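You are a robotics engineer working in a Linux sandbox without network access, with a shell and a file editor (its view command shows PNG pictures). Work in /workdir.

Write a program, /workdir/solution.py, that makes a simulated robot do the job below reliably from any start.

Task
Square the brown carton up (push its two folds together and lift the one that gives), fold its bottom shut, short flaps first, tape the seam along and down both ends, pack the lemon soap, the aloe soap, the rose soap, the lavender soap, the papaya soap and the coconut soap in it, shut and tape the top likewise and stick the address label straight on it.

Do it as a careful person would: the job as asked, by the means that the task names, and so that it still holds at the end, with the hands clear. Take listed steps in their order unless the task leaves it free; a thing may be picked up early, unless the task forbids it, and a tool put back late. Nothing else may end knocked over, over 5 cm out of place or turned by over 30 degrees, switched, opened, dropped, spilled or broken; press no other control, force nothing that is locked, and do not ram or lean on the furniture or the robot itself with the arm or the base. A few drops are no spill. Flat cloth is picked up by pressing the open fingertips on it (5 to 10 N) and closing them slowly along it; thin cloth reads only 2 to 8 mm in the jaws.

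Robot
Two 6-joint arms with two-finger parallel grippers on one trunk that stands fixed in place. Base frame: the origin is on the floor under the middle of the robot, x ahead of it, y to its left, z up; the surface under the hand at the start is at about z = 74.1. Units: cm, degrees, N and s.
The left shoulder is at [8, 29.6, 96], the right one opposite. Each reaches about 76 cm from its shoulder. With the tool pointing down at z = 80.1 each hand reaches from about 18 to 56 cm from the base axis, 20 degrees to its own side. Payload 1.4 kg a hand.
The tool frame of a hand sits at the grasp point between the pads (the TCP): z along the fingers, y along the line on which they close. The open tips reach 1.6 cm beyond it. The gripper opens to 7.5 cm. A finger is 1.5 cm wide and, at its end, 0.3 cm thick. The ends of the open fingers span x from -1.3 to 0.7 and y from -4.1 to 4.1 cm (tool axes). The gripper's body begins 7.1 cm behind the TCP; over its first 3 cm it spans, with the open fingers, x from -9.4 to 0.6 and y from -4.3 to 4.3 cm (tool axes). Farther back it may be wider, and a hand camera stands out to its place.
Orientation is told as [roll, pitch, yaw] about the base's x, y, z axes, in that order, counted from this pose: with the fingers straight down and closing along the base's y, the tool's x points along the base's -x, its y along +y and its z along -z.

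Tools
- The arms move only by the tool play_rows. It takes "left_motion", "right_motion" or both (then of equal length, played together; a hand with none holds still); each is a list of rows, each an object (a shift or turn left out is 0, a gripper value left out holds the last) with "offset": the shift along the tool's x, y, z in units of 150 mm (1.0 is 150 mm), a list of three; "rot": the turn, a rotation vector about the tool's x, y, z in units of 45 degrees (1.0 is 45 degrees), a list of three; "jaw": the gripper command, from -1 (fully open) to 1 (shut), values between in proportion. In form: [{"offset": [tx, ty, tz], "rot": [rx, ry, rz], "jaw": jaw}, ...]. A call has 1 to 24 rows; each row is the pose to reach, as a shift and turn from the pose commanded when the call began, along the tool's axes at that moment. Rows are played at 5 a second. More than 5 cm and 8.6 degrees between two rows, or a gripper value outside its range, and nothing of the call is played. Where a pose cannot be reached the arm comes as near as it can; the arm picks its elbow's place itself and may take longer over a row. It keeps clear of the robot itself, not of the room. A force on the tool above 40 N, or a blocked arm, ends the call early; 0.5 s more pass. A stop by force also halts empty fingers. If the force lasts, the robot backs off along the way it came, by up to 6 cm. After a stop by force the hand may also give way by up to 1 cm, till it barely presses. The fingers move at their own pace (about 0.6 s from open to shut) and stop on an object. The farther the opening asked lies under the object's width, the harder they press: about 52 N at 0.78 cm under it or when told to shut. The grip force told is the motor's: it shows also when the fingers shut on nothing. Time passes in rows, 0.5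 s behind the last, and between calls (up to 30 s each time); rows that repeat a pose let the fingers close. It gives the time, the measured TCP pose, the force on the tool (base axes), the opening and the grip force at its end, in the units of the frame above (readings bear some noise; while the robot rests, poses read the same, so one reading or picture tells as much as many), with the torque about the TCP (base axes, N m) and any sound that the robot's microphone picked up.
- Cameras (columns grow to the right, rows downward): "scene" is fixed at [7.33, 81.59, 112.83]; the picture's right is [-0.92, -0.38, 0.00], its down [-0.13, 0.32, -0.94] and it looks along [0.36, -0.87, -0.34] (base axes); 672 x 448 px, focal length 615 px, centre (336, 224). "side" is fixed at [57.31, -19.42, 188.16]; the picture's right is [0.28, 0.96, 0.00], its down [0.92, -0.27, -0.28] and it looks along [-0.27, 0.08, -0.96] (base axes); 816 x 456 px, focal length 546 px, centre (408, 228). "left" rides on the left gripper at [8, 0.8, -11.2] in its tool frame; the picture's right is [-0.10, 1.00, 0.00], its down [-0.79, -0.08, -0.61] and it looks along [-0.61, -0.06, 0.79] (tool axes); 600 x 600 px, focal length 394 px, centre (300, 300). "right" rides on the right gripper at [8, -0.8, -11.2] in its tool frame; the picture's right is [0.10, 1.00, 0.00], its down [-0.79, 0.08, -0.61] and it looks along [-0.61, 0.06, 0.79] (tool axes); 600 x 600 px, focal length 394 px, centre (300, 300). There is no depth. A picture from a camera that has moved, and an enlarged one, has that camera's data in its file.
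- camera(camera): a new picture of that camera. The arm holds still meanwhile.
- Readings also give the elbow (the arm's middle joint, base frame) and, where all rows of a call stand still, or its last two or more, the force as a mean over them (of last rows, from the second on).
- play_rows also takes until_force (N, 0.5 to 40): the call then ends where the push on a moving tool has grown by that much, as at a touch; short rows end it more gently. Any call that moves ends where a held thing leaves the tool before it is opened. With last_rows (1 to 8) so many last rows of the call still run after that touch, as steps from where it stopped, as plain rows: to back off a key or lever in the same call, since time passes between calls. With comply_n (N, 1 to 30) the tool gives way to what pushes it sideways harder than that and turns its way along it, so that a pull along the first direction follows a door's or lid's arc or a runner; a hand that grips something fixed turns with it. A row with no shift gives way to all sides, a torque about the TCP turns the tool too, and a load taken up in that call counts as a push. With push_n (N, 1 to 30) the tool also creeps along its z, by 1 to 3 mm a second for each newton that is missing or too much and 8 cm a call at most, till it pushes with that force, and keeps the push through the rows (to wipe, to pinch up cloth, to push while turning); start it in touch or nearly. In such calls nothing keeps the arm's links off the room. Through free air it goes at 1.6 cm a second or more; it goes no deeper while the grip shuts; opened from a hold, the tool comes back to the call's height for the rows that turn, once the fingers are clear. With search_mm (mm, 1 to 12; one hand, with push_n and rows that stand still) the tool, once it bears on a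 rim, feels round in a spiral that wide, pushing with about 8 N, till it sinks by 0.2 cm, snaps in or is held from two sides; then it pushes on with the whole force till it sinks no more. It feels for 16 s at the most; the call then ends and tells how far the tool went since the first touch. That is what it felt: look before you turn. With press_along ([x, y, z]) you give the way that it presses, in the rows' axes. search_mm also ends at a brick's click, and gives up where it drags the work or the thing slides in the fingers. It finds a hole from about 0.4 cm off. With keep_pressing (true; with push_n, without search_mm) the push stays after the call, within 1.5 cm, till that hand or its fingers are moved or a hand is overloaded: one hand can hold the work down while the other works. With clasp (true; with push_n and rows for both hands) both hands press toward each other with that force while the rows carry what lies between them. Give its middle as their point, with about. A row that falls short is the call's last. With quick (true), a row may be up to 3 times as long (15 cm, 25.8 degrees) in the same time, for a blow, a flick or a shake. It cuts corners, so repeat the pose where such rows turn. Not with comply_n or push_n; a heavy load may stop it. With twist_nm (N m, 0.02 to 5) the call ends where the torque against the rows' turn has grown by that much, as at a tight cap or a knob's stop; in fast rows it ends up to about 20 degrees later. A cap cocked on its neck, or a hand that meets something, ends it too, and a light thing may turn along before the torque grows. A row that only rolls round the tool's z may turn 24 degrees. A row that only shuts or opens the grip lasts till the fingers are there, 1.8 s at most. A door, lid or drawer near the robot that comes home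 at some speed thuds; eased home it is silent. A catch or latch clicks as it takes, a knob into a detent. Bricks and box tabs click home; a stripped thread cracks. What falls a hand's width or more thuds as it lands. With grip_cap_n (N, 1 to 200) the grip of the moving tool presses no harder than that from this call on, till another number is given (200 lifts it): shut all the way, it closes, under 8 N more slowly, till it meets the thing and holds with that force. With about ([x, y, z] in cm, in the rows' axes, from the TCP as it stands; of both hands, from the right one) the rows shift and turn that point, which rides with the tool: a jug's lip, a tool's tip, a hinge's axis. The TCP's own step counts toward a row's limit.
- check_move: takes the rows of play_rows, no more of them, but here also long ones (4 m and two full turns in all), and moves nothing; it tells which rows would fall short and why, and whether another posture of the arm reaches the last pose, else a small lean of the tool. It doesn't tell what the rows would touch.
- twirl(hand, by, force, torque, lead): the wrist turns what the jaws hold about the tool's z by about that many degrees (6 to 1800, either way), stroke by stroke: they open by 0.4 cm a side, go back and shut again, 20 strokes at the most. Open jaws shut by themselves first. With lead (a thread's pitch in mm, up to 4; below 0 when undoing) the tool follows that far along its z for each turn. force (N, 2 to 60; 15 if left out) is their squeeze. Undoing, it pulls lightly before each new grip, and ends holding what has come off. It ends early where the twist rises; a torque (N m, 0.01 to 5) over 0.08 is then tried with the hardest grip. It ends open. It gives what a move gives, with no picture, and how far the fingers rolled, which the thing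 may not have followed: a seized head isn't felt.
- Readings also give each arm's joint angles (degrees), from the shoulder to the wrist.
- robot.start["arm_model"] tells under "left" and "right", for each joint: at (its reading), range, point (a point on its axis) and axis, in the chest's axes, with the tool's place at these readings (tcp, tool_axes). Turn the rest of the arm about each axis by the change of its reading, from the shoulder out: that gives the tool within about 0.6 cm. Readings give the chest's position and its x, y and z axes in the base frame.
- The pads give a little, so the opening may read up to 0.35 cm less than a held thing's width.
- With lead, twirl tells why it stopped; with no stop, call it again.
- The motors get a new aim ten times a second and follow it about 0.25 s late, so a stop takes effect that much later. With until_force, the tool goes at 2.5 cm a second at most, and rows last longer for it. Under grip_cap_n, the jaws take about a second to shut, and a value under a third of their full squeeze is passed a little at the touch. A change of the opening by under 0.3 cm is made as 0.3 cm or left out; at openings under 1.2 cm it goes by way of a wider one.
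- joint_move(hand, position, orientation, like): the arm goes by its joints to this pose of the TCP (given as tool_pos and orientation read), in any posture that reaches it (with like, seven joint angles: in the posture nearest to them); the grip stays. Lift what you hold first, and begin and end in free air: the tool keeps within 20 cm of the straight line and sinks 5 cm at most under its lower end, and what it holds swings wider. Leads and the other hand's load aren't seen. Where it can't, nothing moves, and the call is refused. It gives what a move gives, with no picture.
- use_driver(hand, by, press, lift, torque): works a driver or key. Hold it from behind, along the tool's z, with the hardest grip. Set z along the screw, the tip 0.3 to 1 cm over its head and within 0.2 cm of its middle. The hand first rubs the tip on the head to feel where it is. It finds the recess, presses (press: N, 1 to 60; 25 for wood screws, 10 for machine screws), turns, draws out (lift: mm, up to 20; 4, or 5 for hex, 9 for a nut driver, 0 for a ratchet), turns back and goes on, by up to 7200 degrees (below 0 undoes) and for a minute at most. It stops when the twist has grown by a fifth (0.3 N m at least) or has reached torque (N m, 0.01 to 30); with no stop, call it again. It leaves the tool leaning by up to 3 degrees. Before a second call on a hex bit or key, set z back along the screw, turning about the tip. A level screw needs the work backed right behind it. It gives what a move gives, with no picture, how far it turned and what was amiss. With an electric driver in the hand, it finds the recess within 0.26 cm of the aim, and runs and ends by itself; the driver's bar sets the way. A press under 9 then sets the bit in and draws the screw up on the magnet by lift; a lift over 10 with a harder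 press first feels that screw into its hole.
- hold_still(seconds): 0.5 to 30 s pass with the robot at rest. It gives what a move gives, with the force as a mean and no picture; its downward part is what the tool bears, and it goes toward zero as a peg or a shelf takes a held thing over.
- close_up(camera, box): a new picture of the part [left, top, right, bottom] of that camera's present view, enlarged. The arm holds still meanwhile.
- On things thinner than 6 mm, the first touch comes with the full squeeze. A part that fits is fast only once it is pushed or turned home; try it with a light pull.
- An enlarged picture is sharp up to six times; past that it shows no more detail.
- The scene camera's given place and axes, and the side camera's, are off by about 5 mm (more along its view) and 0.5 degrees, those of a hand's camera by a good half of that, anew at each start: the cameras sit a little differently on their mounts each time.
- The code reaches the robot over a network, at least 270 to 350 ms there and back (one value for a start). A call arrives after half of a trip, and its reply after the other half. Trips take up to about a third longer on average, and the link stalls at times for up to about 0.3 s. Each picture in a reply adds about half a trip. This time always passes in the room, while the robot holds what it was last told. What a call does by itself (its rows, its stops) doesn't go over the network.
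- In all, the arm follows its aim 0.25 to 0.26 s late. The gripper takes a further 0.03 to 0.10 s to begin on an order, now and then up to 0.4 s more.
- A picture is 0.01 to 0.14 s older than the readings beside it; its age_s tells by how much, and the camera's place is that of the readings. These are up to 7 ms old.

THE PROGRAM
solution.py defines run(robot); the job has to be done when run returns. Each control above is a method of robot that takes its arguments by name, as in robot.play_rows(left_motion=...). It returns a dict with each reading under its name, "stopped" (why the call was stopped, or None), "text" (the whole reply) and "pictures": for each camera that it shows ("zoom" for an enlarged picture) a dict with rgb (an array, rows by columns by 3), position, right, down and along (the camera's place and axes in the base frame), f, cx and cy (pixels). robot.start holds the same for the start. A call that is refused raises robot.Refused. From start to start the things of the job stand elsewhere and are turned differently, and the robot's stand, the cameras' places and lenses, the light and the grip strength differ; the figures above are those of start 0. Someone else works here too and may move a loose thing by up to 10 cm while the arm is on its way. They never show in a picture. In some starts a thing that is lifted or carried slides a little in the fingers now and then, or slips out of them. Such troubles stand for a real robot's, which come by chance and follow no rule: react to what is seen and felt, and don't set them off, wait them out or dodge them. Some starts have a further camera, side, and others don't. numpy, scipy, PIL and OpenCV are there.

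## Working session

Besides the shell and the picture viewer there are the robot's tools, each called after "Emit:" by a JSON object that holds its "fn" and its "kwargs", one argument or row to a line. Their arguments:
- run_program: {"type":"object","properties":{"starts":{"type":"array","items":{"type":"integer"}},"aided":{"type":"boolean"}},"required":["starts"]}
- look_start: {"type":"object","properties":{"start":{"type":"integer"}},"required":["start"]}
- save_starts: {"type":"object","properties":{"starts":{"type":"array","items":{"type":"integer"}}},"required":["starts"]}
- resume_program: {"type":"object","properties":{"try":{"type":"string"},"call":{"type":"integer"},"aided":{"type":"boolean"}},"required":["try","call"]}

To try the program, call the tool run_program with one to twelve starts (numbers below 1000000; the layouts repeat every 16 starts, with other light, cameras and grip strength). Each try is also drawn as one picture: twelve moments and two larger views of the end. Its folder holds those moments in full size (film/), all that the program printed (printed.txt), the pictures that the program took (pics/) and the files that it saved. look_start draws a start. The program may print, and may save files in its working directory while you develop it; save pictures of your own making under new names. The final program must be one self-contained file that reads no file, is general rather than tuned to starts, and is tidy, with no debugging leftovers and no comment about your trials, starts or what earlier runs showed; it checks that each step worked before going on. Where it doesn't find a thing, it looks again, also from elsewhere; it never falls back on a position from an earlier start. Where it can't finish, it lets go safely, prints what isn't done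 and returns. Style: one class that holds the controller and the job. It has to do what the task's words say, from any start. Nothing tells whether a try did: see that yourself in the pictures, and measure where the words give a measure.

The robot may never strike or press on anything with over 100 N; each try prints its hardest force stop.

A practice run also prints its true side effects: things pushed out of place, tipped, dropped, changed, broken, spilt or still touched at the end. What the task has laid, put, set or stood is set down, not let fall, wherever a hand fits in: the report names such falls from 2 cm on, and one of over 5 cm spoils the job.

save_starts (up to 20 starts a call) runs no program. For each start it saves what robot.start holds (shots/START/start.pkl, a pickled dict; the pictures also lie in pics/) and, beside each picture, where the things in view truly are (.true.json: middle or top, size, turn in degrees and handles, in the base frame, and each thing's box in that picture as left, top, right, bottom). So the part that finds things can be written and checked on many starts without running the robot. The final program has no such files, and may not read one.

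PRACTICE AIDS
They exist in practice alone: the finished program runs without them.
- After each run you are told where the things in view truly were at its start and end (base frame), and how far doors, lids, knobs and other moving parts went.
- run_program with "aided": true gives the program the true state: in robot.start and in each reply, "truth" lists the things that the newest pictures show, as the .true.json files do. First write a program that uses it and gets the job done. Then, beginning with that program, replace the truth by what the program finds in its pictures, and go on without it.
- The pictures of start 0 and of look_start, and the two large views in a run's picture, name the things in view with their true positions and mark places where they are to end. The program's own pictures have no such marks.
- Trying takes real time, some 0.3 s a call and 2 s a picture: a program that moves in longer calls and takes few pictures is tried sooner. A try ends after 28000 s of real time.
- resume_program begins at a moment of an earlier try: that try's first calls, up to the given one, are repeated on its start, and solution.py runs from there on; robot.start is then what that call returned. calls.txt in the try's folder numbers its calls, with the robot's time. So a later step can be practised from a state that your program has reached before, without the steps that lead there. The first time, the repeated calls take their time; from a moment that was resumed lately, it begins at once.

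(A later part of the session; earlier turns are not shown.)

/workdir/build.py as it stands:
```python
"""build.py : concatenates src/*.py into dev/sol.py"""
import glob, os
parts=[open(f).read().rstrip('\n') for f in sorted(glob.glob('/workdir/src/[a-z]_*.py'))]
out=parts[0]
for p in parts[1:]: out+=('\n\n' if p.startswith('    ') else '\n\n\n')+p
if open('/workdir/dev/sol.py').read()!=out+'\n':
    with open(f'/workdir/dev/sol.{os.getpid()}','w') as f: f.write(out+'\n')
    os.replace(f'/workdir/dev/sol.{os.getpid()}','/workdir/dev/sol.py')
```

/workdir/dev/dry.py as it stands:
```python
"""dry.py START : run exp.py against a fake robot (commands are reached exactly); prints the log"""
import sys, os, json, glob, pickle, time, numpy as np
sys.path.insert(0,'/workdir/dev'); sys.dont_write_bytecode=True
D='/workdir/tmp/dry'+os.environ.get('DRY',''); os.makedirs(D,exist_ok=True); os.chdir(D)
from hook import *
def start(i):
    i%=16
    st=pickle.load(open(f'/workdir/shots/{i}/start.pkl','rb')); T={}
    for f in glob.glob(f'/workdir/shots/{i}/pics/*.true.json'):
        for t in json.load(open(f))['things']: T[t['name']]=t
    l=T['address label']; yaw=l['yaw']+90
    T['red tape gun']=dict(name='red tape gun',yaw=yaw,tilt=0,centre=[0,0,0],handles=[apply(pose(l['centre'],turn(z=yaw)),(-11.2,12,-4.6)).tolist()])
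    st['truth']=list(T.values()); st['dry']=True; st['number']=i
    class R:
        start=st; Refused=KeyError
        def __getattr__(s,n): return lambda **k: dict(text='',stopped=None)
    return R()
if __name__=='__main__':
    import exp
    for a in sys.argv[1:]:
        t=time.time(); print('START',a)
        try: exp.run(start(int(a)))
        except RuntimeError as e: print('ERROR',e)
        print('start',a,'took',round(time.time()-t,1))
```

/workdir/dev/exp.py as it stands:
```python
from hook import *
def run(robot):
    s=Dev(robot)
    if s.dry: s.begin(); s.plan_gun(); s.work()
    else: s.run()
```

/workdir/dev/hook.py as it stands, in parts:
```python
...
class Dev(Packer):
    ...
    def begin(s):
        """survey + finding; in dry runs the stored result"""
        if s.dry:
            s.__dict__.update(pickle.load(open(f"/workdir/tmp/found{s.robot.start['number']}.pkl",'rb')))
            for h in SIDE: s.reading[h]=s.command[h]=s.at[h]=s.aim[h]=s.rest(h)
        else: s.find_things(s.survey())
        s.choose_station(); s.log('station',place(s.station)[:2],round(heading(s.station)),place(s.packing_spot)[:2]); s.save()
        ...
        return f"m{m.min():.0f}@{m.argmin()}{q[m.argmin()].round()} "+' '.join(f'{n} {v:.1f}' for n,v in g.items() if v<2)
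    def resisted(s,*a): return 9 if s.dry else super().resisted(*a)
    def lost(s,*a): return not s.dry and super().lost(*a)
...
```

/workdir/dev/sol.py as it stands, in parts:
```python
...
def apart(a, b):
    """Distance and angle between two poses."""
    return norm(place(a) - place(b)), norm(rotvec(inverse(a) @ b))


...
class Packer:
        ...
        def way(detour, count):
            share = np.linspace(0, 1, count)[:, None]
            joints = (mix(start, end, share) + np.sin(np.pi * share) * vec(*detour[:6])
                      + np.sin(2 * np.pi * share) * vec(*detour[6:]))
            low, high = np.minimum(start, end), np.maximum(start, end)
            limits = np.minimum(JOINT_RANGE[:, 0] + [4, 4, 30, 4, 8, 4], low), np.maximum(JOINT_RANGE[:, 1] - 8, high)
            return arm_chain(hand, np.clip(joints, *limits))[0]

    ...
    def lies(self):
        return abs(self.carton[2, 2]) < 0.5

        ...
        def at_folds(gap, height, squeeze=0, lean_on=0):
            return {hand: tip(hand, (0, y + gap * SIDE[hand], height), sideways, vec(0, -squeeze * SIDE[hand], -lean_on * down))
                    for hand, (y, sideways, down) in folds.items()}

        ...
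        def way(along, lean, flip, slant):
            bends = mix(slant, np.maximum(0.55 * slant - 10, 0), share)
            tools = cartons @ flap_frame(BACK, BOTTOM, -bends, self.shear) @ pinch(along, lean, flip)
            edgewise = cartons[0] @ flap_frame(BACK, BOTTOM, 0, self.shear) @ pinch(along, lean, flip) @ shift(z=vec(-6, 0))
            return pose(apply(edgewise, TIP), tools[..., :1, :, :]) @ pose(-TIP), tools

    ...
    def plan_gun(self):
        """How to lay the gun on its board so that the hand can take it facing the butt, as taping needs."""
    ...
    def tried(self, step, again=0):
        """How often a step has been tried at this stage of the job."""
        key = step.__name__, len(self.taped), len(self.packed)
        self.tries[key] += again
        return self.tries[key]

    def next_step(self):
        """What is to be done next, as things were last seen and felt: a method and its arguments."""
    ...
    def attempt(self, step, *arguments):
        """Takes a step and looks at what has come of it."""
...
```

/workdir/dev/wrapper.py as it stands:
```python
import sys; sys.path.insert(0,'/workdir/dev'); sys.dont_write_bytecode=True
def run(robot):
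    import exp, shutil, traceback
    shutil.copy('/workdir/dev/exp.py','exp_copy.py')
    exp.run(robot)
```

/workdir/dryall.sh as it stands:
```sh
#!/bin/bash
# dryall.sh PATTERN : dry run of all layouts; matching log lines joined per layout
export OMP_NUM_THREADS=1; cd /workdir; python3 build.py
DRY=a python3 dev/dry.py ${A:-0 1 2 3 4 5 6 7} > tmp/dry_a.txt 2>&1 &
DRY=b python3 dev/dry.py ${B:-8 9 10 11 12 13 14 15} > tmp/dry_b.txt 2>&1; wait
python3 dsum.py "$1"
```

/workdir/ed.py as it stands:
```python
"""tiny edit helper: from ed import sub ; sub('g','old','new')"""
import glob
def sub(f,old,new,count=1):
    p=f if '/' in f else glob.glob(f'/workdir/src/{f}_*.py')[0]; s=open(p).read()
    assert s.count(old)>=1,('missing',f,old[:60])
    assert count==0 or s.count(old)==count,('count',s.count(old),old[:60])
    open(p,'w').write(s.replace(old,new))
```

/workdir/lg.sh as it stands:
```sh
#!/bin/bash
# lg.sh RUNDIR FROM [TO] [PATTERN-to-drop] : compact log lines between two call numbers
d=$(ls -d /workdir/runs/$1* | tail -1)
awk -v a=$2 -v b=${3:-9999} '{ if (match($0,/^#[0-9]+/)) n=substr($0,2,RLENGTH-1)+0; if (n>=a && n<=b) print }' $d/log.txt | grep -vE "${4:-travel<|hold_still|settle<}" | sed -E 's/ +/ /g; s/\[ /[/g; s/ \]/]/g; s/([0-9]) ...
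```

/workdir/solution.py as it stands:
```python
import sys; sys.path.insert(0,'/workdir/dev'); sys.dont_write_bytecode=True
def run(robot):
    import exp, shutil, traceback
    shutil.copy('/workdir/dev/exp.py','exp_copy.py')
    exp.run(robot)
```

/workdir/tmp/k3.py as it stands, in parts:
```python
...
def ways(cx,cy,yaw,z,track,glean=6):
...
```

```bash
cd /workdir && cat > tmp/e1.py <<'E'
import sys; sys.path.insert(0,'/workdir')
from ed import sub
sub('e',"""            if any(apart(way[index], self.at[hand])[0] > within + most / 2 for hand, way in ways.items()):
""","""            if self.lag({hand: way[index] for hand, way in ways.items()}) > within + most / 2:
""")
sub('e',"""    def steer(self, ways""","""    def lag(self, goals):
        return max(apart(goal, self.at[hand])[0] for hand, goal in goals.items())

    def steer(self, ways""")
sub('g',"any(apart(tool, self.at[hand])[0] > 2.8 for hand, tool in at_folds(0, 0).items())","self.lag(at_folds(0, 0)) > 2.8")
E
python3 tmp/e1.py; sed -i 's/return 9 if s.dry else super().resisted(\*a)/return 6 if s.dry else super().resisted(*a)\n    def lag(s,*a): return 0 if s.dry else super().lag(*a)/' dev/hook.py; A="4 6" B="12 8" ./dryall.sh 2>&1 | cut -c1-400
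```

```text
4: touch-left=9 carry-rose=11 carry-laven=11 pinch-left-2=5
6: touch-left=9 carry-rose=9 carry-laven=9
12: touch-left=5 clasp-right=9 clasp-right=28 clasp-right=6 clasp-right=13 clasp-right=17 clasp-right=5 clasp-right=5 clasp-left=6 carry-rose=10 carry-laven=10 pinch-left-2=6 label=6
8: carry-rose=36 carry-rose=8 carry-laven=32 carry-laven=8 carry-papay=114 carry-cocon=66 pinch-left-2=7
```

```bash
cd /workdir && cat > dev/exp_open.py <<'E'
from hook import *
def run(robot):
    s=Dev(robot)
    s.begin(); s.plan_gun()
    while s.lies() and s.shear<35 or s.upset:
        s.attempt(*s.next_step())
        if s.tried(s.open_tube)>2: break
E
cp dev/exp_open.py dev/exp.py; cp dev/wrapper.py solution.py
```

```text
(no output)
```

Emit:
{"fn": "run_program", "kwargs": {
  "starts": [54,76,52,0,8,9,10,11,15],
  "aided": true
}}

```text
start 54: the program ran to its end; ended at 189 s after 88 calls; force stops 0; side effects: none; picture: runs/085_start54/film.png
truly, at the start (base frame, cm): brown carton middle [42.0, -5.1, 75.4], turned -78.0 degrees; lemon soap middle [45.6, 21.0, 77.9], turned 19.0 degrees; brown carton inside top [37.7, -6.1, 83.6], turned -78.0 degrees; aloe soap middle [54.0, 23.9, 77.9], turned 19.0 degrees; rose soap middle [42.4, 30.3, 77.9], turned 19.0 degrees; lavender soap middle [50.8, 33.2, 77.9], turned 19.0 degrees; papaya soap middle [39.2, 39.6, 77.9], turned 19.0 degrees; coconut soap middle [47.6, 42.5, 77.9], turned 19.0 degrees; address label middle [51.4, -56.1, 83.9], turned -80.0 degrees; brown carton left bottom flap middle [32.9, -4.0, 76.1], turned to 0.0 degrees (shut 90.0, open 0.0); brown carton front bottom flap middle [33.1, -7.1, 75.4], turned to 0.0 degrees (shut 90.0, open 0.0); brown carton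 left wall middle [41.4, -2.2, 76.1], turned to 2.0 degrees (shut 90.0, open 0.0); soap board middle [46.8, 31.2, 75.8], turned 19.0 degrees; brown carton back bottom flap middle [36.5, -22.7, 76.4], turned to 0.0 degrees (shut 90.0, open 0.0); brown carton left top flap middle [50.0, -0.3, 76.1], turned to 0.0 degrees (shut 90.0, open 0.0); brown carton right bottom flap middle [37.5, -25.5, 75.7], turned to -0.0 degrees (shut 90.0, open 0.0)
truly, at the end (base frame, cm): brown carton middle [43.1, -10.6, 75.4], turned -80.0 degrees; lemon soap middle [45.6, 21.0, 77.9], turned 19.0 degrees; brown carton inside top [38.7, -11.3, 83.6], turned -80.0 degrees; aloe soap middle [54.0, 23.9, 77.9], turned 19.0 degrees; rose soap middle [42.4, 30.3, 77.9], turned 19.0 degrees; lavender soap middle [50.8, 33.2, 77.9], turned 19.0 degrees; papaya soap middle [39.2, 39.6, 77.9], turned 19.0 degrees; coconut soap middle [47.6, 42.5, 77.9], turned 19.0 degrees; address label middle [51.4, -56.1, 83.9], turned -80.0 degrees; brown carton back bottom flap middle [35.2, -18.6, 90.4], turned to 0.0 degrees (shut 90.0, open 0.0); brown carton right bottom flap middle [37.0, -26.3, 82.8], turned to -0.0 degrees (shut 90.0, open 0.0); brown carton left bottom flap middle [33.1, -4.3, 83.0], turned to 0.0 degrees (shut 90.0, open 0.0); brown carton back wall middle [44.2, -17.0, 90.4], turned to 114.3 degrees (shut 90.0, open 0.0); brown carton right wall middle [45.6, -24.8, 82.8], turned to 65.7 degrees (shut 90.0, open 0.0); brown carton left wall middle [41.7, -2.8, 83.0], turned to 65.7 degrees (shut 90.0, open 0.0); brown carton left top flap middle [50.3, -1.3, 83.0], turned to 0.0 degrees (shut 90.0, open 0.0)
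truly, parts that move: brown carton left bottom flap turns from 90 (shut) to 0 (open) degrees: 0 at the start, 0 to 0 on the way, 0 at the end; brown carton front bottom flap turns from 90 (shut) to 0 (open) degrees: 0 at the start, 0 to 0 on the way, 0 at the end; brown carton left wall turns from 90 (shut) to 0 (open) degrees: 2 at the start, 2 to 119.2 on the way, 65.7 at the end; brown carton back bottom flap turns from 90 (shut) to 0 (open) degrees: 0 at the start, 0 to 0 on the way, 0 at the end; brown carton left top flap turns from 90 (shut) to 0 (open) degrees: 0 at the start, 0 to 0 on the way, 0 at the end; brown carton right bottom flap turns from 90 (shut) to 0 (open) degrees: -0 at the start, -0 to -0 on the way, -0 at the end; brown carton front top flap turns from 90 (shut) to 0 (open) degrees: 0 at the start, 0 to 0 on the way, 0 at the end; brown carton back wall turns from 90 (shut) to 0 (open) degrees: 178 at the start, 60.8 to 178 on the way, 114.3 at the end

start 76: the program ran to its end; ended at 216 s after 98 calls; force stops 0; side effects: none; picture: runs/085_start76/film.png
truly, at the start (base frame, cm): brown carton middle [36.4, 8.6, 75.2], turned -91.0 degrees; lemon soap middle [29.6, 29.0, 77.5], turned -9.0 degrees; brown carton inside top [31.9, 8.7, 83.4], turned -91.0 degrees; aloe soap middle [39.1, 27.4, 77.5], turned -9.0 degrees; rose soap middle [31.4, 39.8, 77.5], turned -9.0 degrees; lavender soap middle [40.9, 38.3, 77.5], turned -9.0 degrees; papaya soap middle [33.2, 50.7, 77.5], turned -9.0 degrees; coconut soap middle [42.7, 49.1, 77.5], turned -9.0 degrees; address label middle [39.1, -42.4, 83.7], turned -91.0 degrees; brown carton back bottom flap middle [26.9, -7.2, 76.2], turned to 0.0 degrees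 (shut 90.0, open 0.0); brown carton back wall middle [36.0, -7.4, 76.2], turned to 178.0 degrees (shut 90.0, open 0.0); brown carton front bottom flap middle [27.3, 8.8, 75.2], turned to 0.0 degrees (shut 90.0, open 0.0); brown carton left bottom flap middle [27.7, 11.8, 75.9], turned to 0.0 degrees (shut 90.0, open 0.0); brown carton left wall middle [36.5, 11.6, 75.9], turned to 2.0 degrees (shut 90.0, open 0.0); brown carton back top flap middle [45.1, -7.6, 76.2], turned to 0.0 degrees (shut 90.0, open 0.0); soap board middle [36.0, 38.4, 75.6], turned -9.0 degrees
truly, at the end (base frame, cm): brown carton middle [39.0, -4.1, 75.2], turned -92.0 degrees; lemon soap middle [29.6, 29.0, 77.5], turned -9.0 degrees; aloe soap middle [39.0, 27.5, 77.5], turned -10.0 degrees; rose soap middle [31.4, 39.8, 77.5], turned -9.0 degrees; lavender soap middle [40.9, 38.3, 77.5], turned -9.0 degrees; papaya soap middle [33.2, 50.7, 77.5], turned -9.0 degrees; coconut soap middle [42.7, 49.1, 77.5], turned -9.0 degrees; address label middle [39.1, -42.4, 83.7], turned -91.0 degrees; brown carton back bottom flap middle [29.6, -10.9, 90.0], turned to 0.0 degrees (shut 90.0, open 0.0); brown carton right bottom flap middle [29.8, -18.5, 82.5], turned to -0.0 degrees (shut 90.0, open 0.0); brown carton left bottom flap middle [30.5, 3.8, 82.7], turned to 0.0 degrees (shut 90.0, open 0.0); brown carton left wall middle [39.2, 3.5, 82.7], turned to 63.8 degrees (shut 90.0, open 0.0); brown carton back wall middle [38.8, -11.2, 90.0], turned to 116.2 degrees (shut 90.0, open 0.0); brown carton right wall middle [38.5, -18.8, 82.5], turned to 63.8 degrees (shut 90.0, open 0.0); red tape gun middle [37.8, -28.4, 79.1], turned -1.0 degrees; brown carton left top flap middle [48.0,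 3.2, 82.7], turned to 0.0 degrees (shut 90.0, open 0.0)
truly, parts that move: brown carton back bottom flap turns from 90 (shut) to 0 (open) degrees: 0 at the start, 0 to 0 on the way, 0 at the end; brown carton back wall turns from 90 (shut) to 0 (open) degrees: 178 at the start, 62.4 to 178 on the way, 116.2 at the end; brown carton front bottom flap turns from 90 (shut) to 0 (open) degrees: 0 at the start, 0 to 0 on the way, 0 at the end; brown carton left bottom flap turns from 90 (shut) to 0 (open) degrees: 0 at the start, 0 to 0 on the way, 0 at the end; brown carton left wall turns from 90 (shut) to 0 (open) degrees: 2 at the start, 2 to 117.6 on the way, 63.8 at the end; brown carton back top flap turns from 90 (shut) to 0 (open) degrees: 0 at the start, 0 to 0 on the way, 0 at the end; brown carton left top flap turns from 90 (shut) to 0 (open) degrees: 0 at the start, 0 to 0 on the way, 0 at the end; brown carton front top flap turns from 90 (shut) to 0 (open) degrees: 0 at the start, 0 to 0 on the way, 0 at the end

start 52: the program crashed; ended at 135 s after 67 calls; force stops 0; side effects: none; picture: runs/085_start52/film.png
truly, at the start (base frame, cm): brown carton middle [26.9, 0.6, 75.4], turned -80.0 degrees; lemon soap middle [45.7, 28.5, 77.9], turned 75.0 degrees; brown carton inside top [22.5, -0.2, 83.6], turned -80.0 degrees; aloe soap middle [48.0, 37.5, 77.9], turned 75.0 degrees; rose soap middle [35.2, 31.2, 77.9], turned 75.0 degrees; lavender soap middle [37.6, 40.3, 77.9], turned 75.0 degrees; papaya soap middle [24.8, 34.0, 77.9], turned 75.0 degrees; coconut soap middle [27.2, 43.0, 77.9], turned 75.0 degrees; address label middle [41.1, -50.8, 83.8], turned -84.0 degrees; brown carton left wall middle [26.4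, 3.5, 76.1], turned to 2.0 degrees (shut 90.0, open 0.0); brown carton left top flap middle [35.0, 5.0, 76.1], turned to 0.0 degrees (shut 90.0, open 0.0); brown carton left bottom flap middle [17.8, 2.1, 76.1], turned to 0.0 degrees (shut 90.0, open 0.0); brown carton front top flap middle [35.9, 2.1, 75.4], turned to 0.0 degrees (shut 90.0, open 0.0); brown carton front bottom flap middle [17.9, -1.0, 75.4], turned to 0.0 degrees (shut 90.0, open 0.0); brown carton back wall middle [29.6, -15.2, 76.3], turned to 178.0 degrees (shut 90.0, open 0.0); brown carton back top flap middle [38.6, -13.6, 76.3], turned to 0.0 degrees (shut 90.0, open 0.0)
truly, at the end (base frame, cm): brown carton middle [26.9, 0.6, 75.4], turned -80.0 degrees; lemon soap middle [45.7, 28.5, 77.9], turned 75.0 degrees; brown carton inside top [22.5, -0.2, 83.6], turned -80.0 degrees; aloe soap middle [48.0, 37.5, 77.9], turned 75.0 degrees; rose soap middle [35.2, 31.2, 77.9], turned 75.0 degrees; lavender soap middle [37.6, 40.3, 77.9], turned 75.0 degrees; papaya soap middle [24.8, 34.0, 77.9], turned 75.0 degrees; coconut soap middle [27.2, 43.0, 77.9], turned 75.0 degrees; address label middle [41.1, -50.8, 83.8], turned -84.0 degrees; brown carton left bottom flap middle [17.8, 2.1, 76.1], turned to 0.0 degrees (shut 90.0, open 0.0); brown carton front bottom flap middle [17.9, -1.0, 75.4], turned to 0.0 degrees (shut 90.0, open 0.0); red tape gun middle [37.9, -37.1, 79.2], turned 6.0 degrees; label feeder middle [43.7, -50.5, 80.1], turned -84.0 degrees; packing tool board middle [38.9, -44.6, 75.8], turned -84.0 degrees; brown carton left wall middle [26.4, 3.5, 76.1], turned to 2.0 degrees (shut 90.0, open 0.0); brown carton back bottom flap middle [20.6, -16.7, 76.3], turned to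 0.0 degrees (shut 90.0, open 0.0)
truly, parts that move: brown carton left wall turns from 90 (shut) to 0 (open) degrees: 2 at the start, 2 to 2 on the way, 2 at the end; brown carton left top flap turns from 90 (shut) to 0 (open) degrees: 0 at the start, 0 to 0 on the way, 0 at the end; brown carton left bottom flap turns from 90 (shut) to 0 (open) degrees: 0 at the start, 0 to 0 on the way, 0 at the end; brown carton front top flap turns from 90 (shut) to 0 (open) degrees: 0 at the start, 0 to 0 on the way, 0 at the end; brown carton front bottom flap turns from 90 (shut) to 0 (open) degrees: 0 at the start, 0 to 0 on the way, 0 at the end; brown carton back wall turns from 90 (shut) to 0 (open) degrees: 178 at the start, 178 to 178 on the way, 178 at the end; brown carton back top flap turns from 90 (shut) to 0 (open) degrees: 0 at the start, 0 to 0 on the way, 0 at the end; brown carton right top flap turns from 90 (shut) to 0 (open) degrees: -0 at the start, -0 to -0 on the way, -0 at the end
Traceback (most recent call last):
  File "solution.py", line 5, in run
    exp.run(robot)
    ~~~~~~~^^^^^^^
  File "/workdir/dev/exp.py", line 4, in run
    s.begin(); s.plan_gun()
    ~~~~~~~^^
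  File "/workdir/dev/hook.py", line 154, in begin
    else: s.find_things(s.survey())
          ~~~~~~~~~~~~~^^^^^^^^^^^^
  File "/workdir/dev/sol.py", line 1039, in find_things
    self.seek("table edge", views, (x - 20, y, z, 0), (9, 0, 0, 15))
    ~~~~~~~~~^^^^^^^^^^^^^^^^^^^^^^^^^^^^^^^^^^^^^^^^^^^^^^^^^^^^^^^
  File "/workdir/dev/hook.py", line 128, in seek
    return super().seek(name,views,guess,spans)
           ~~~~~~~~~~~~^^^^^^^^^^^^^^^^^^^^^^^^
  File "/workdir/dev/sol.py", line 1074, in seek
    self.travel(hand, self.viewpoint(hand, target, 36, slant))
    ~~~~~~~~~~~^^^^^^^^^^^^^^^^^^^^^^^^^^^^^^^^^^^^^^^^^^^^^^^
  File "/workdir/dev/sol.py", line 940, in travel
    self.play({hand: [*tools[ends + 1], goal]})
    ~~~~~~~~~^^^^^^^^^^^^^^^^^^^^^^^^^^^^^^^^^^
  File "/workdir/dev/hook.py", line 52, in play
    try: super().play(paths)
         ~~~~~~~~~~~~^^^^^^^
  File "/workdir/dev/sol.py", line 761, in play
    raise RuntimeError(reply["stopped"] or "a pose is out of reach")
RuntimeError: a pose is out of reach

start 0: the program ran to its end; ended at 211 s after 98 calls; force stops 0; side effects: none; picture: runs/085_start0/film.png
truly, at the start (base frame, cm): brown carton middle [34.5, -7.9, 74.3], turned -96.0 degrees; lemon soap middle [43.6, 34.5, 76.6], turned 170.0 degrees; brown carton inside top [30.0, -7.5, 82.4], turned -96.0 degrees; aloe soap middle [35.3, 36.0, 76.6], turned 170.0 degrees; rose soap middle [41.8, 24.1, 76.6], turned 170.0 degrees; lavender soap middle [33.5, 25.5, 76.6], turned 170.0 degrees; papaya soap middle [40.0, 13.7, 76.6], turned 170.0 degrees; coconut soap middle [31.7, 15.1, 76.6], turned 170.0 degrees; address label middle [43.1, -58.7, 82.7], turned -84.0 degrees; soap board middle [37.7, 25.4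, 74.6], turned 170.0 degrees; brown carton left bottom flap middle [26.1, -4.1, 74.9], turned to 0.0 degrees (shut 90.0, open 0.0); brown carton front bottom flap middle [25.4, -7.0, 74.3], turned to 0.0 degrees (shut 90.0, open 0.0); brown carton left wall middle [34.8, -5.0, 74.9], turned to 2.0 degrees (shut 90.0, open 0.0); brown carton left top flap middle [43.5, -5.9, 74.9], turned to 0.0 degrees (shut 90.0, open 0.0); brown carton back bottom flap middle [23.7, -22.9, 75.2], turned to 0.0 degrees (shut 90.0, open 0.0); brown carton front top flap middle [43.5, -8.9, 74.3], turned to 0.0 degrees (shut 90.0, open 0.0)
truly, at the end (base frame, cm): brown carton middle [37.4, -12.0, 74.3], turned -104.0 degrees; lemon soap middle [43.6, 34.5, 76.6], turned 170.0 degrees; brown carton inside top [33.1, -10.9, 82.4], turned -104.0 degrees; aloe soap middle [35.3, 36.0, 76.6], turned 170.0 degrees; rose soap middle [41.8, 24.1, 76.6], turned 170.0 degrees; lavender soap middle [33.5, 25.5, 76.6], turned 170.0 degrees; papaya soap middle [39.9, 13.7, 76.6], turned 170.0 degrees; coconut soap middle [31.7, 15.1, 76.6], turned 170.0 degrees; address label middle [43.1, -58.7, 82.7], turned -84.0 degrees; brown carton back wall middle [35.7, -18.6, 89.1], turned to 115.1 degrees (shut 90.0, open 0.0); brown carton right wall middle [33.8, -26.1, 81.6], turned to 64.9 degrees (shut 90.0, open 0.0); brown carton back bottom flap middle [26.9, -16.3, 89.1], turned to 0.0 degrees (shut 90.0, open 0.0); brown carton right bottom flap middle [25.3, -23.9, 81.6], turned to -0.0 degrees (shut 90.0, open 0.0); brown carton left bottom flap middle [30.9, -2.3, 81.8], turned to 0.0 degrees (shut 90.0, open 0.0); brown carton left wall middle [39.3, -4.5, 81.8], turned to 64.9 degrees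 (shut 90.0, open 0.0); brown carton right top flap middle [42.2, -28.3, 81.6], turned to -0.0 degrees (shut 90.0, open 0.0)
truly, parts that move: brown carton left bottom flap turns from 90 (shut) to 0 (open) degrees: 0 at the start, 0 to 0 on the way, 0 at the end; brown carton front bottom flap turns from 90 (shut) to 0 (open) degrees: 0 at the start, 0 to 0 on the way, 0 at the end; brown carton left wall turns from 90 (shut) to 0 (open) degrees: 2 at the start, 2 to 118.5 on the way, 64.9 at the end; brown carton left top flap turns from 90 (shut) to 0 (open) degrees: 0 at the start, 0 to 0 on the way, 0 at the end; brown carton back bottom flap turns from 90 (shut) to 0 (open) degrees: 0 at the start, 0 to 0 on the way, 0 at the end; brown carton front top flap turns from 90 (shut) to 0 (open) degrees: 0 at the start, 0 to 0 on the way, 0 at the end; brown carton back wall turns from 90 (shut) to 0 (open) degrees: 178 at the start, 61.5 to 178 on the way, 115.1 at the end; brown carton back top flap turns from 90 (shut) to 0 (open) degrees: 0 at the start, 0 to 0 on the way, 0 at the end

start 8: the program ran to its end; ended at 180 s after 87 calls; force stops 0; side effects: none; picture: runs/085_start8/film.png
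truly, at the start (base frame, cm): brown carton middle [44.8, 3.8, 73.8], turned -92.0 degrees; lemon soap middle [54.9, 39.3, 76.1], turned -79.0 degrees; brown carton inside top [40.3, 3.9, 81.9], turned -92.0 degrees; aloe soap middle [56.7, 30.8, 76.1], turned -79.0 degrees; rose soap middle [64.6, 41.3, 76.1], turned -79.0 degrees; lavender soap middle [66.4, 32.8, 76.1], turned -79.0 degrees; papaya soap middle [74.3, 43.2, 76.1], turned -79.0 degrees; coconut soap middle [76.1, 34.7, 76.1], turned -79.0 degrees; address label middle [47.0, -47.2, 82.2], turned -92.0 degrees; brown carton front bottom flap middle [35.7, 4.1, 73.8], turned to 0.0 degrees (shut 90.0, open 0.0); brown carton left bottom flap middle [36.2, 7.1, 74.4], turned to 0.0 degrees (shut 90.0, open 0.0); brown carton back bottom flap middle [35.1, -11.9, 74.7], turned to 0.0 degrees (shut 90.0, open 0.0); brown carton right bottom flap middle [35.4, -14.9, 74.0], turned to -0.0 degrees (shut 90.0, open 0.0); brown carton left wall middle [44.9, 6.8, 74.4], turned to 2.0 degrees (shut 90.0, open 0.0); brown carton back wall middle [44.2, -12.2, 74.7], turned to 178.0 degrees (shut 90.0, open 0.0); brown carton right wall middle [44.1, -15.2, 74.0], turned to 2.0 degrees (shut 90.0, open 0.0)
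truly, at the end (base frame, cm): brown carton middle [44.1, -7.8, 73.8], turned -94.0 degrees; lemon soap middle [54.9, 39.3, 76.1], turned -79.0 degrees; brown carton inside top [39.7, -7.4, 81.9], turned -94.0 degrees; aloe soap middle [56.7, 30.8, 76.1], turned -79.0 degrees; rose soap middle [64.6, 41.3, 76.1], turned -79.0 degrees; lavender soap middle [66.4, 32.8, 76.1], turned -79.0 degrees; papaya soap middle [74.3, 43.2, 76.1], turned -79.0 degrees; coconut soap middle [76.1, 34.7, 76.1], turned -79.0 degrees; address label middle [47.0, -47.2, 82.2], turned -92.0 degrees; brown carton back bottom flap middle [34.5, -13.9, 88.6], turned to 0.0 degrees (shut 90.0, open 0.0); brown carton right bottom flap middle [34.3, -21.6, 81.1], turned to -0.0 degrees (shut 90.0, open 0.0); brown carton left bottom flap middle [36.0, 0.6, 81.3], turned to 0.0 degrees (shut 90.0, open 0.0); brown carton back wall middle [43.6, -14.6, 88.6], turned to 115.3 degrees (shut 90.0, open 0.0); brown carton right wall middle [43.0, -22.3, 81.1], turned to 64.7 degrees (shut 90.0, open 0.0); brown carton left wall middle [44.7, 0.0, 81.3], turned to 64.7 degrees (shut 90.0, open 0.0); red tape gun middle [45.9, -33.2, 77.6], turned -2.0 degrees
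truly, parts that move: brown carton front bottom flap turns from 90 (shut) to 0 (open) degrees: 0 at the start, 0 to 0 on the way, 0 at the end; brown carton left bottom flap turns from 90 (shut) to 0 (open) degrees: 0 at the start, 0 to 0 on the way, 0 at the end; brown carton back bottom flap turns from 90 (shut) to 0 (open) degrees: 0 at the start, 0 to 0 on the way, 0 at the end; brown carton right bottom flap turns from 90 (shut) to 0 (open) degrees: -0 at the start, -0 to -0 on the way, -0 at the end; brown carton left wall turns from 90 (shut) to 0 (open) degrees: 2 at the start, 2 to 118.4 on the way, 64.7 at the end; brown carton back wall turns from 90 (shut) to 0 (open) degrees: 178 at the start, 61.6 to 178 on the way, 115.3 at the end; brown carton right wall turns from 90 (shut) to 0 (open) degrees: 2 at the start, 2 to 118.4 on the way, 64.7 at the end; brown carton left top flap turns from 90 (shut) to 0 (open) degrees: 0 at the start, 0 to 0 on the way, 0 at the end

start 9: the program ran to its end; ended at 216 s after 98 calls; force stops 0; side effects: none; picture: runs/085_start9/film.png
truly, at the start (base frame, cm): brown carton middle [39.3, -3.3, 74.2], turned -87.0 degrees; lemon soap middle [47.9, 20.5, 76.7], turned 42.0 degrees; brown carton inside top [34.9, -3.5, 82.4], turned -87.0 degrees; aloe soap middle [54.1, 26.2, 76.7], turned 42.0 degrees; rose soap middle [40.7, 28.4, 76.7], turned 42.0 degrees; lavender soap middle [46.9, 34.0, 76.7], turned 42.0 degrees; papaya soap middle [33.5, 36.3, 76.7], turned 42.0 degrees; coconut soap middle [39.7, 41.9, 76.7], turned 42.0 degrees; address label middle [46.0, -53.9, 82.6], turned -87.0 degrees; brown carton left bottom flap middle [30.4, -0.7, 74.9], turned to 0.0 degrees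 (shut 90.0, open 0.0); brown carton front bottom flap middle [30.2, -3.7, 74.2], turned to 0.0 degrees (shut 90.0, open 0.0); soap board middle [44.2, 30.8, 74.6], turned 42.0 degrees; brown carton left wall middle [39.2, -0.2, 74.9], turned to 2.0 degrees (shut 90.0, open 0.0); brown carton back bottom flap middle [31.1, -19.7, 75.2], turned to 0.0 degrees (shut 90.0, open 0.0); brown carton left top flap middle [47.9, 0.2, 74.9], turned to 0.0 degrees (shut 90.0, open 0.0); brown carton back wall middle [40.2, -19.2, 75.2], turned to 178.0 degrees (shut 90.0, open 0.0)
truly, at the end (base frame, cm): brown carton middle [41.6, -11.0, 74.2], turned -92.0 degrees; lemon soap middle [47.9, 20.5, 76.7], turned 42.0 degrees; brown carton inside top [37.1, -10.8, 82.4], turned -92.0 degrees; aloe soap middle [54.1, 26.2, 76.7], turned 42.0 degrees; rose soap middle [40.7, 28.4, 76.7], turned 42.0 degrees; lavender soap middle [46.9, 34.0, 76.7], turned 42.0 degrees; papaya soap middle [33.5, 36.3, 76.7], turned 42.0 degrees; coconut soap middle [39.7, 41.9, 76.7], turned 42.0 degrees; address label middle [46.0, -53.9, 82.6], turned -87.0 degrees; brown carton back bottom flap middle [32.2, -17.4, 89.0], turned to 0.0 degrees (shut 90.0, open 0.0); brown carton right bottom flap middle [32.2, -25.1, 81.5], turned to -0.0 degrees (shut 90.0, open 0.0); brown carton left bottom flap middle [33.2, -2.8, 81.7], turned to 0.0 degrees (shut 90.0, open 0.0); brown carton left wall middle [41.9, -3.2, 81.7], turned to 64.7 degrees (shut 90.0, open 0.0); brown carton back wall middle [41.3, -17.8, 89.1], turned to 115.3 degrees (shut 90.0, open 0.0); brown carton right wall middle [41.0, -25.5, 81.6], turned to 64.7 degrees (shut 90.0, open 0.0); brown carton left top flap middle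 [50.7, -3.6, 81.7], turned to 0.0 degrees (shut 90.0, open 0.0)
truly, parts that move: brown carton left bottom flap turns from 90 (shut) to 0 (open) degrees: 0 at the start, 0 to 0 on the way, 0 at the end; brown carton front bottom flap turns from 90 (shut) to 0 (open) degrees: 0 at the start, 0 to 0 on the way, 0 at the end; brown carton left wall turns from 90 (shut) to 0 (open) degrees: 2 at the start, 2 to 118.3 on the way, 64.7 at the end; brown carton back bottom flap turns from 90 (shut) to 0 (open) degrees: 0 at the start, 0 to 0 on the way, 0 at the end; brown carton left top flap turns from 90 (shut) to 0 (open) degrees: 0 at the start, 0 to 0 on the way, 0 at the end; brown carton back wall turns from 90 (shut) to 0 (open) degrees: 178 at the start, 61.7 to 178 on the way, 115.3 at the end; brown carton right bottom flap turns from 90 (shut) to 0 (open) degrees: -0 at the start, -0 to -0 on the way, -0 at the end; brown carton front top flap turns from 90 (shut) to 0 (open) degrees: 0 at the start, 0 to 0 on the way, 0 at the end

start 10: the program ran to its end; ended at 213 s after 98 calls; force stops 0; side effects: none; picture: runs/085_start10/film.png
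truly, at the start (base frame, cm): brown carton middle [40.1, 2.7, 75.4], turned -107.0 degrees; lemon soap middle [30.9, 36.9, 77.8], turned -105.0 degrees; brown carton inside top [35.8, 4.0, 83.5], turned -107.0 degrees; aloe soap middle [28.6, 28.0, 77.8], turned -105.0 degrees; rose soap middle [40.9, 34.3, 77.8], turned -105.0 degrees; lavender soap middle [38.6, 25.4, 77.8], turned -105.0 degrees; papaya soap middle [51.0, 31.7, 77.8], turned -105.0 degrees; coconut soap middle [48.6, 22.8, 77.8], turned -105.0 degrees; address label middle [39.8, -53.0, 83.8], turned -95.0 degrees; brown carton back bottom flap middle [26.5, -9.8, 76.3], turned to 0.0 degrees (shut 90.0, open 0.0); brown carton front bottom flap middle [31.3, 5.4, 75.4], turned to 0.0 degrees (shut 90.0, open 0.0); brown carton right bottom flap middle [26.0, -12.8, 75.6], turned to -0.0 degrees (shut 90.0, open 0.0); brown carton left bottom flap middle [32.6, 8.2, 76.0], turned to 0.0 degrees (shut 90.0, open 0.0); brown carton back wall middle [35.3, -12.6, 76.3], turned to 178.0 degrees (shut 90.0, open 0.0); brown carton left wall middle [41.0, 5.5, 76.0], turned to 2.0 degrees (shut 90.0, open 0.0); brown carton back top flap middle [44.0, -15.3, 76.3], turned to 0.0 degrees (shut 90.0, open 0.0)
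truly, at the end (base frame, cm): brown carton middle [39.5, -9.0, 75.4], turned -104.0 degrees; lemon soap middle [30.9, 36.9, 77.8], turned -105.0 degrees; brown carton inside top [35.2, -7.9, 83.5], turned -104.0 degrees; aloe soap middle [28.6, 28.0, 77.8], turned -105.0 degrees; rose soap middle [40.9, 34.3, 77.8], turned -105.0 degrees; lavender soap middle [38.6, 25.4, 77.8], turned -105.0 degrees; papaya soap middle [51.0, 31.7, 77.8], turned -105.0 degrees; coconut soap middle [48.6, 22.8, 77.8], turned -105.0 degrees; address label middle [39.8, -53.0, 83.8], turned -95.0 degrees; brown carton left bottom flap middle [32.9, 0.5, 82.8], turned to 0.0 degrees (shut 90.0, open 0.0); brown carton back wall middle [37.8, -15.8, 90.1], turned to 115.9 degrees (shut 90.0, open 0.0); brown carton back bottom flap middle [29.0, -13.6, 90.1], turned to 0.0 degrees (shut 90.0, open 0.0); brown carton right wall middle [36.0, -23.2, 82.7], turned to 64.1 degrees (shut 90.0, open 0.0); brown carton right bottom flap middle [27.5, -21.1, 82.7], turned to -0.0 degrees (shut 90.0, open 0.0); brown carton left wall middle [41.4, -1.6, 82.8], turned to 64.1 degrees (shut 90.0, open 0.0); brown carton right top flap middle [44.5, -25.3, 82.7], turned to -0.0 degrees (shut 90.0, open 0.0)
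truly, parts that move: brown carton back bottom flap turns from 90 (shut) to 0 (open) degrees: 0 at the start, 0 to 0 on the way, 0 at the end; brown carton front bottom flap turns from 90 (shut) to 0 (open) degrees: 0 at the start, 0 to 0 on the way, 0 at the end; brown carton right bottom flap turns from 90 (shut) to 0 (open) degrees: -0 at the start, -0 to -0 on the way, -0 at the end; brown carton left bottom flap turns from 90 (shut) to 0 (open) degrees: 0 at the start, 0 to 0 on the way, 0 at the end; brown carton back wall turns from 90 (shut) to 0 (open) degrees: 178 at the start, 62.2 to 178 on the way, 115.9 at the end; brown carton left wall turns from 90 (shut) to 0 (open) degrees: 2 at the start, 2 to 117.8 on the way, 64.1 at the end; brown carton back top flap turns from 90 (shut) to 0 (open) degrees: 0 at the start, 0 to 0 on the way, 0 at the end; brown carton left top flap turns from 90 (shut) to 0 (open) degrees: 0 at the start, 0 to 0 on the way, 0 at the end

start 11: the program ran to its end; ended at 211 s after 98 calls; force stops 0; side effects: none; picture: runs/085_start11/film.png
truly, at the start (base frame, cm): brown carton middle [36.6, -11.3, 75.4], turned -96.0 degrees; lemon soap middle [47.1, 11.0, 77.7], turned 7.0 degrees; brown carton inside top [32.1, -10.9, 83.6], turned -96.0 degrees; aloe soap middle [55.5, 12.0, 77.7], turned 7.0 degrees; rose soap middle [46.0, 20.9, 77.7], turned 7.0 degrees; lavender soap middle [54.4, 21.8, 77.7], turned 7.0 degrees; papaya soap middle [44.9, 30.7, 77.7], turned 7.0 degrees; coconut soap middle [53.2, 31.7, 77.7], turned 7.0 degrees; address label middle [35.5, -62.4, 83.8], turned -96.0 degrees; brown carton left bottom flap middle [28.2, -7.4, 76.1], turned to 0.0 degrees (shut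 90.0, open 0.0); brown carton front bottom flap middle [27.5, -10.4, 75.4], turned to 0.0 degrees (shut 90.0, open 0.0); brown carton left wall middle [36.9, -8.3, 76.1], turned to 2.0 degrees (shut 90.0, open 0.0); brown carton back bottom flap middle [25.9, -26.3, 76.3], turned to 0.0 degrees (shut 90.0, open 0.0); brown carton back wall middle [35.0, -27.2, 76.3], turned to 178.0 degrees (shut 90.0, open 0.0); brown carton left top flap middle [45.6, -9.2, 76.1], turned to 0.0 degrees (shut 90.0, open 0.0); brown carton front top flap middle [45.7, -12.2, 75.4], turned to 0.0 degrees (shut 90.0, open 0.0)
truly, at the end (base frame, cm): brown carton middle [38.9, -15.4, 75.4], turned -101.0 degrees; lemon soap middle [47.1, 11.0, 77.7], turned 7.0 degrees; brown carton inside top [34.5, -14.5, 83.6], turned -101.0 degrees; aloe soap middle [55.5, 12.0, 77.7], turned 7.0 degrees; rose soap middle [46.0, 20.9, 77.7], turned 7.0 degrees; lavender soap middle [54.4, 21.8, 77.7], turned 7.0 degrees; papaya soap middle [44.9, 30.7, 77.7], turned 7.0 degrees; coconut soap middle [53.2, 31.7, 77.7], turned 7.0 degrees; address label middle [35.5, -62.4, 83.8], turned -96.0 degrees; brown carton back bottom flap middle [28.6, -20.7, 90.1], turned to 0.0 degrees (shut 90.0, open 0.0); brown carton back wall middle [37.5, -22.4, 90.1], turned to 116.8 degrees (shut 90.0, open 0.0); brown carton right bottom flap middle [27.5, -28.2, 82.6], turned to -0.0 degrees (shut 90.0, open 0.0); brown carton right wall middle [36.1, -29.9, 82.7], turned to 63.2 degrees (shut 90.0, open 0.0); brown carton left bottom flap middle [31.7, -6.3, 82.8], turned to 0.0 degrees (shut 90.0, open 0.0); brown carton back top flap middle [46.5, -24.1, 90.1], turned to 0.0 degrees (shut 90.0, open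 0.0); brown carton right top flap middle [44.7, -31.5, 82.6], turned to -0.0 degrees (shut 90.0, open 0.0)
truly, parts that move: brown carton left bottom flap turns from 90 (shut) to 0 (open) degrees: 0 at the start, 0 to 0 on the way, 0 at the end; brown carton front bottom flap turns from 90 (shut) to 0 (open) degrees: 0 at the start, 0 to 0 on the way, 0 at the end; brown carton left wall turns from 90 (shut) to 0 (open) degrees: 2 at the start, 2 to 117.4 on the way, 63.2 at the end; brown carton back bottom flap turns from 90 (shut) to 0 (open) degrees: 0 at the start, 0 to 0 on the way, 0 at the end; brown carton back wall turns from 90 (shut) to 0 (open) degrees: 178 at the start, 62.7 to 178 on the way, 116.8 at the end; brown carton left top flap turns from 90 (shut) to 0 (open) degrees: 0 at the start, 0 to 0 on the way, 0 at the end; brown carton front top flap turns from 90 (shut) to 0 (open) degrees: 0 at the start, 0 to 0 on the way, 0 at the end; brown carton back top flap turns from 90 (shut) to 0 (open) degrees: 0 at the start, 0 to 0 on the way, 0 at the end

start 15: the program ran to its end; ended at 179 s after 87 calls; force stops 0; side effects: none; picture: runs/085_start15/film.png
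truly, at the start (base frame, cm): brown carton middle [44.2, 7.4, 75.4], turned -94.0 degrees; lemon soap middle [38.8, 31.3, 77.6], turned -26.0 degrees; brown carton inside top [39.7, 7.6, 83.5], turned -94.0 degrees; aloe soap middle [46.4, 27.6, 77.6], turned -26.0 degrees; rose soap middle [43.1, 40.0, 77.6], turned -26.0 degrees; lavender soap middle [50.7, 36.2, 77.6], turned -26.0 degrees; papaya soap middle [47.4, 48.6, 77.6], turned -26.0 degrees; coconut soap middle [55.0, 44.8, 77.6], turned -26.0 degrees; address label middle [50.4, -50.9, 83.8], turned -83.0 degrees; brown carton back bottom flap middle [34.1, -8.0, 76.3], turned to 0.0 degrees (shut 90.0, open 0.0); brown carton right bottom flap middle [34.3, -11.1, 75.6], turned to -0.0 degrees (shut 90.0, open 0.0); brown carton front bottom flap middle [35.0, 7.9, 75.4], turned to 0.0 degrees (shut 90.0, open 0.0); brown carton left bottom flap middle [35.6, 10.9, 76.0], turned to 0.0 degrees (shut 90.0, open 0.0); soap board middle [46.7, 37.6, 75.7], turned -26.0 degrees; brown carton back wall middle [43.2, -8.6, 76.3], turned to 178.0 degrees (shut 90.0, open 0.0); brown carton right wall middle [43.0, -11.6, 75.6], turned to 2.0 degrees (shut 90.0, open 0.0)
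truly, at the end (base frame, cm): brown carton middle [43.3, -4.5, 75.4], turned -93.0 degrees; lemon soap middle [38.8, 31.3, 77.6], turned -26.0 degrees; brown carton inside top [38.8, -4.3, 83.5], turned -93.0 degrees; aloe soap middle [46.4, 27.6, 77.6], turned -26.0 degrees; rose soap middle [43.1, 40.0, 77.6], turned -26.0 degrees; lavender soap middle [50.7, 36.2, 77.6], turned -26.0 degrees; papaya soap middle [47.4, 48.6, 77.6], turned -26.0 degrees; coconut soap middle [55.0, 44.8, 77.6], turned -26.0 degrees; address label middle [50.4, -50.9, 83.8], turned -83.0 degrees; brown carton back bottom flap middle [33.8, -10.8, 90.2], turned to 0.0 degrees (shut 90.0, open 0.0); brown carton left bottom flap middle [34.9, 3.7, 82.9], turned to 0.0 degrees (shut 90.0, open 0.0); brown carton right bottom flap middle [33.8, -18.6, 82.7], turned to -0.0 degrees (shut 90.0, open 0.0); brown carton left wall middle [43.7, 3.2, 82.9], turned to 64.9 degrees (shut 90.0, open 0.0); brown carton back wall middle [42.9, -11.3, 90.2], turned to 115.1 degrees (shut 90.0, open 0.0); brown carton right wall middle [42.5, -19.1, 82.7], turned to 64.9 degrees (shut 90.0, open 0.0); brown carton left top flap middle [52.4, 2.8, 82.9], turned to 0.0 degrees (shut 90.0, open 0.0)
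truly, parts that move: brown carton back bottom flap turns from 90 (shut) to 0 (open) degrees: 0 at the start, 0 to 0 on the way, 0 at the end; brown carton right bottom flap turns from 90 (shut) to 0 (open) degrees: -0 at the start, -0 to -0 on the way, -0 at the end; brown carton front bottom flap turns from 90 (shut) to 0 (open) degrees: 0 at the start, 0 to 0 on the way, 0 at the end; brown carton left bottom flap turns from 90 (shut) to 0 (open) degrees: 0 at the start, 0 to 0 on the way, 0 at the end; brown carton back wall turns from 90 (shut) to 0 (open) degrees: 178 at the start, 61.5 to 178 on the way, 115.1 at the end; brown carton right wall turns from 90 (shut) to 0 (open) degrees: 2 at the start, 2 to 118.5 on the way, 64.9 at the end; brown carton left wall turns from 90 (shut) to 0 (open) degrees: 2 at the start, 2 to 118.5 on the way, 64.9 at the end; brown carton left top flap turns from 90 (shut) to 0 (open) degrees: 0 at the start, 0 to 0 on the way, 0 at the end
```

```bash
cd /workdir; CUT=170 ./lg.sh 085_start52 55 99 hold_still; grep -h "SEEK table\|SEEK leaflet\|SEEK tool b\|SEEK soap b" runs/08[345]*/log.txt | sed -E 's/.*SEEK ([a-z]+) .* q/\1 /' | sort | awk '{a[$1]=a[$1]" "$2} END{for(k in a) print k,a[k]}'; grep -h "^gave\|squeeze 24" runs/085*/log.txt | cut -c1-70
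```

```text
#61 FIT q0.86 C[28 -7.3 75.5] u100 z[0 57.3 0] sh2 err[0 0 0] 0.1 sh0
#61 SEEK leaflet [55.9 -1.7 75.1 -7.2] q0.94 
#61 SEEK table edge [14 -7.3 74.8 2.1] q0.37 
#62 t119 travel<seek |L [9.7 -3.7 97.4] e[0.1 0.6 -0.2] F[-1 1 0] w0.0 
#63 SEEK table edge [13.9 -6.8 74.8 12.1] q0.55 
#65 t132 travel<seek |L [-3.8 7.2 94.6] e[0.3 0.1 -0.4] F[1 0 2] w0.0 
#66 SEEK table edge [14.9 -5.1 74.8 11] q0.55 
#67 t135 travel<seek |L [-5.8 4.4 95.6] e[-1.7 -2.6 0.6] F[1 0 -1] w0.0 left hand out of reach, approached as far as the arm can: row 2 (row 2: the arm would meet the rob
table  0.34 0.37 0.55 0.55 0.58 0.66 0.66 0.68 0.81 0.85 0.94 0.96 0.96 0.97 0.97 0.97 0.98 0.98 0.98 0.98 0.98 0.98 0.99 0.99 0.99 0.99 0.99
leaflet  0.89 0.90 0.90 0.92 0.94 0.94 0.95 0.95 0.95 0.95 0.96 0.96 0.96 0.96 0.97 0.97 0.97 0.97 0.97 0.97 0.98 0.98 0.98
tool  0.70 0.70 0.72 0.72 0.73 0.74 0.74 0.76 0.77 0.77 0.78 0.78 0.78 0.78 0.78 0.78 0.79 0.79 0.79 0.79 0.80 0.81
soap  0.77 0.77 0.82 0.83 0.83 0.84 0.84 0.84 0.84 0.84 0.85 0.85 0.85 0.86 0.86 0.87 0.87 0.87 0.88 0.88 0.90 0.90
squeeze 24 [-0.  -0.8  0.2] [0.2 0.8 0.1]
gave 5.867644303563319 6.280119869124104
squeeze 24 [-0.5 -1.2  0.2] [-0.1  0.5  0.4]
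gave 6.268685512560503 5.391731881894254
squeeze 24 [-0.4 -1.4  0.5] [0.1 0.4 0.1]
gave 6.798677860368344 5.350990173311965
squeeze 24 [-0.3 -0.9  0.3] [0.2 1.  0.3]
gave 6.120266509267135 5.762787760022298
squeeze 24 [-0.  -1.   0.6] [0.2 0.8 0.1]
gave 6.8114760752907 5.7897377285258615
squeeze 24 [-0.2 -1.   0.4] [0.  0.6 0.2]
gave 6.5134756370942135 5.367617824525004
squeeze 24 [-0.6 -0.8  0.4] [-0.1  0.8  0.1]
gave 6.04601130332774 6.047967520071013
squeeze 24 [-0.7 -0.6  0.6] [0.1 1.  0.3]
gave 6.416473438347317 6.237071243760589
```

```bash
cd /workdir && for d in runs/08[345]*; do echo $(basename $d) $(grep -h -m1 "FIT" $d/log.txt | grep -o "C\[[^]]*\]") $(grep -h "SEEK table" $d/log.txt | sed 's/.*edge//'); done | sed -E 's/ +/ /g'
```

```text
083_start49 C[ 47.5 -10. 76. ] [ 26.7 -10. 75.3 -2.8] q0.98
083_start50 C[38.6 -4. 75.9] [19.4 -4. 75.2 -1. ] q0.85
083_start51 C[42.5 2.4 75.3] [29.5 2.4 74.7 -0.7] q0.81
083_start60 C[35.9 0.6 75.8] [16.9 0.6 75.2 -1.3] q0.96
083_start61 C[40.8 -2.5 74.8] [21.8 -2.5 74.1 1.8] q0.99
083_start62 C[43.7 -1.6 75.7] [23.6 -1.6 75.1 -5.8] q0.97
084_start52 C[28.1 -7.3 75.5] [12.5 -7.3 74.9 4.5] q0.34 [15. -5. 74.9 10.8] q0.58 [14.3 -1.8 74.9 11. ] q0.66
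084_start53 C[ 42. -21.7 75.2] [ 24.1 -21.7 74.5 -5.8] q0.98
084_start54 C[ 43.1 -13.1 75.6] [ 27.6 -13.1 75. 1.2] q0.94
084_start55 C[ 41.7 -11.7 74.8] [ 24. -11.7 74.2 3.6] q0.98
084_start65 C[47.1 -9.9 75.9] [26.4 -9.9 75.2 -2.6] q0.99
084_start66 C[39.2 -3.8 76. ] [19.8 -3.8 75.4 -0.9] q0.98
084_start76 C[36. 0.6 75.6] [22.7 0.6 74.9 -1.6] q0.66
084_start78 C[43.5 -1.5 75.3] [23.4 -1.5 74.6 -5.9] q0.97
085_start0 C[ 33.7 -15.7 74.9] [ 18.8 -15.7 74.2 -2.2] q0.99
085_start10 C[37. -5.1 75.6] [18.2 -5.1 74.9 -2. ] q0.99
085_start11 C[ 35.7 -19.5 75.9] [ 16.6 -19.5 75.2 -5.5] q0.99
085_start15 C[43.8 -0.4 76. ] [27.8 -0.4 75.4 -0.7] q0.98
085_start52 C[28. -7.3 75.5] [14. -7.3 74.8 2.1] q0.37 [13.9 -6.8 74.8 12.1] q0.55 [14.9 -5.1 74.8 11. ] q0.55
085_start54 C[ 43.1 -13.1 75.6] [ 27.6 -13.1 75. 1.3] q0.96
085_start76 C[36. 0.6 75.6] [22.7 0.6 75. -1.3] q0.68
085_start8 C[44.2 -4. 74.1] [25.1 -4. 73.5 -1.8] q0.97
085_start9 C[ 39.5 -11.3 74.1] [ 20.4 -11.3 73.4 2.9] q0.98
```

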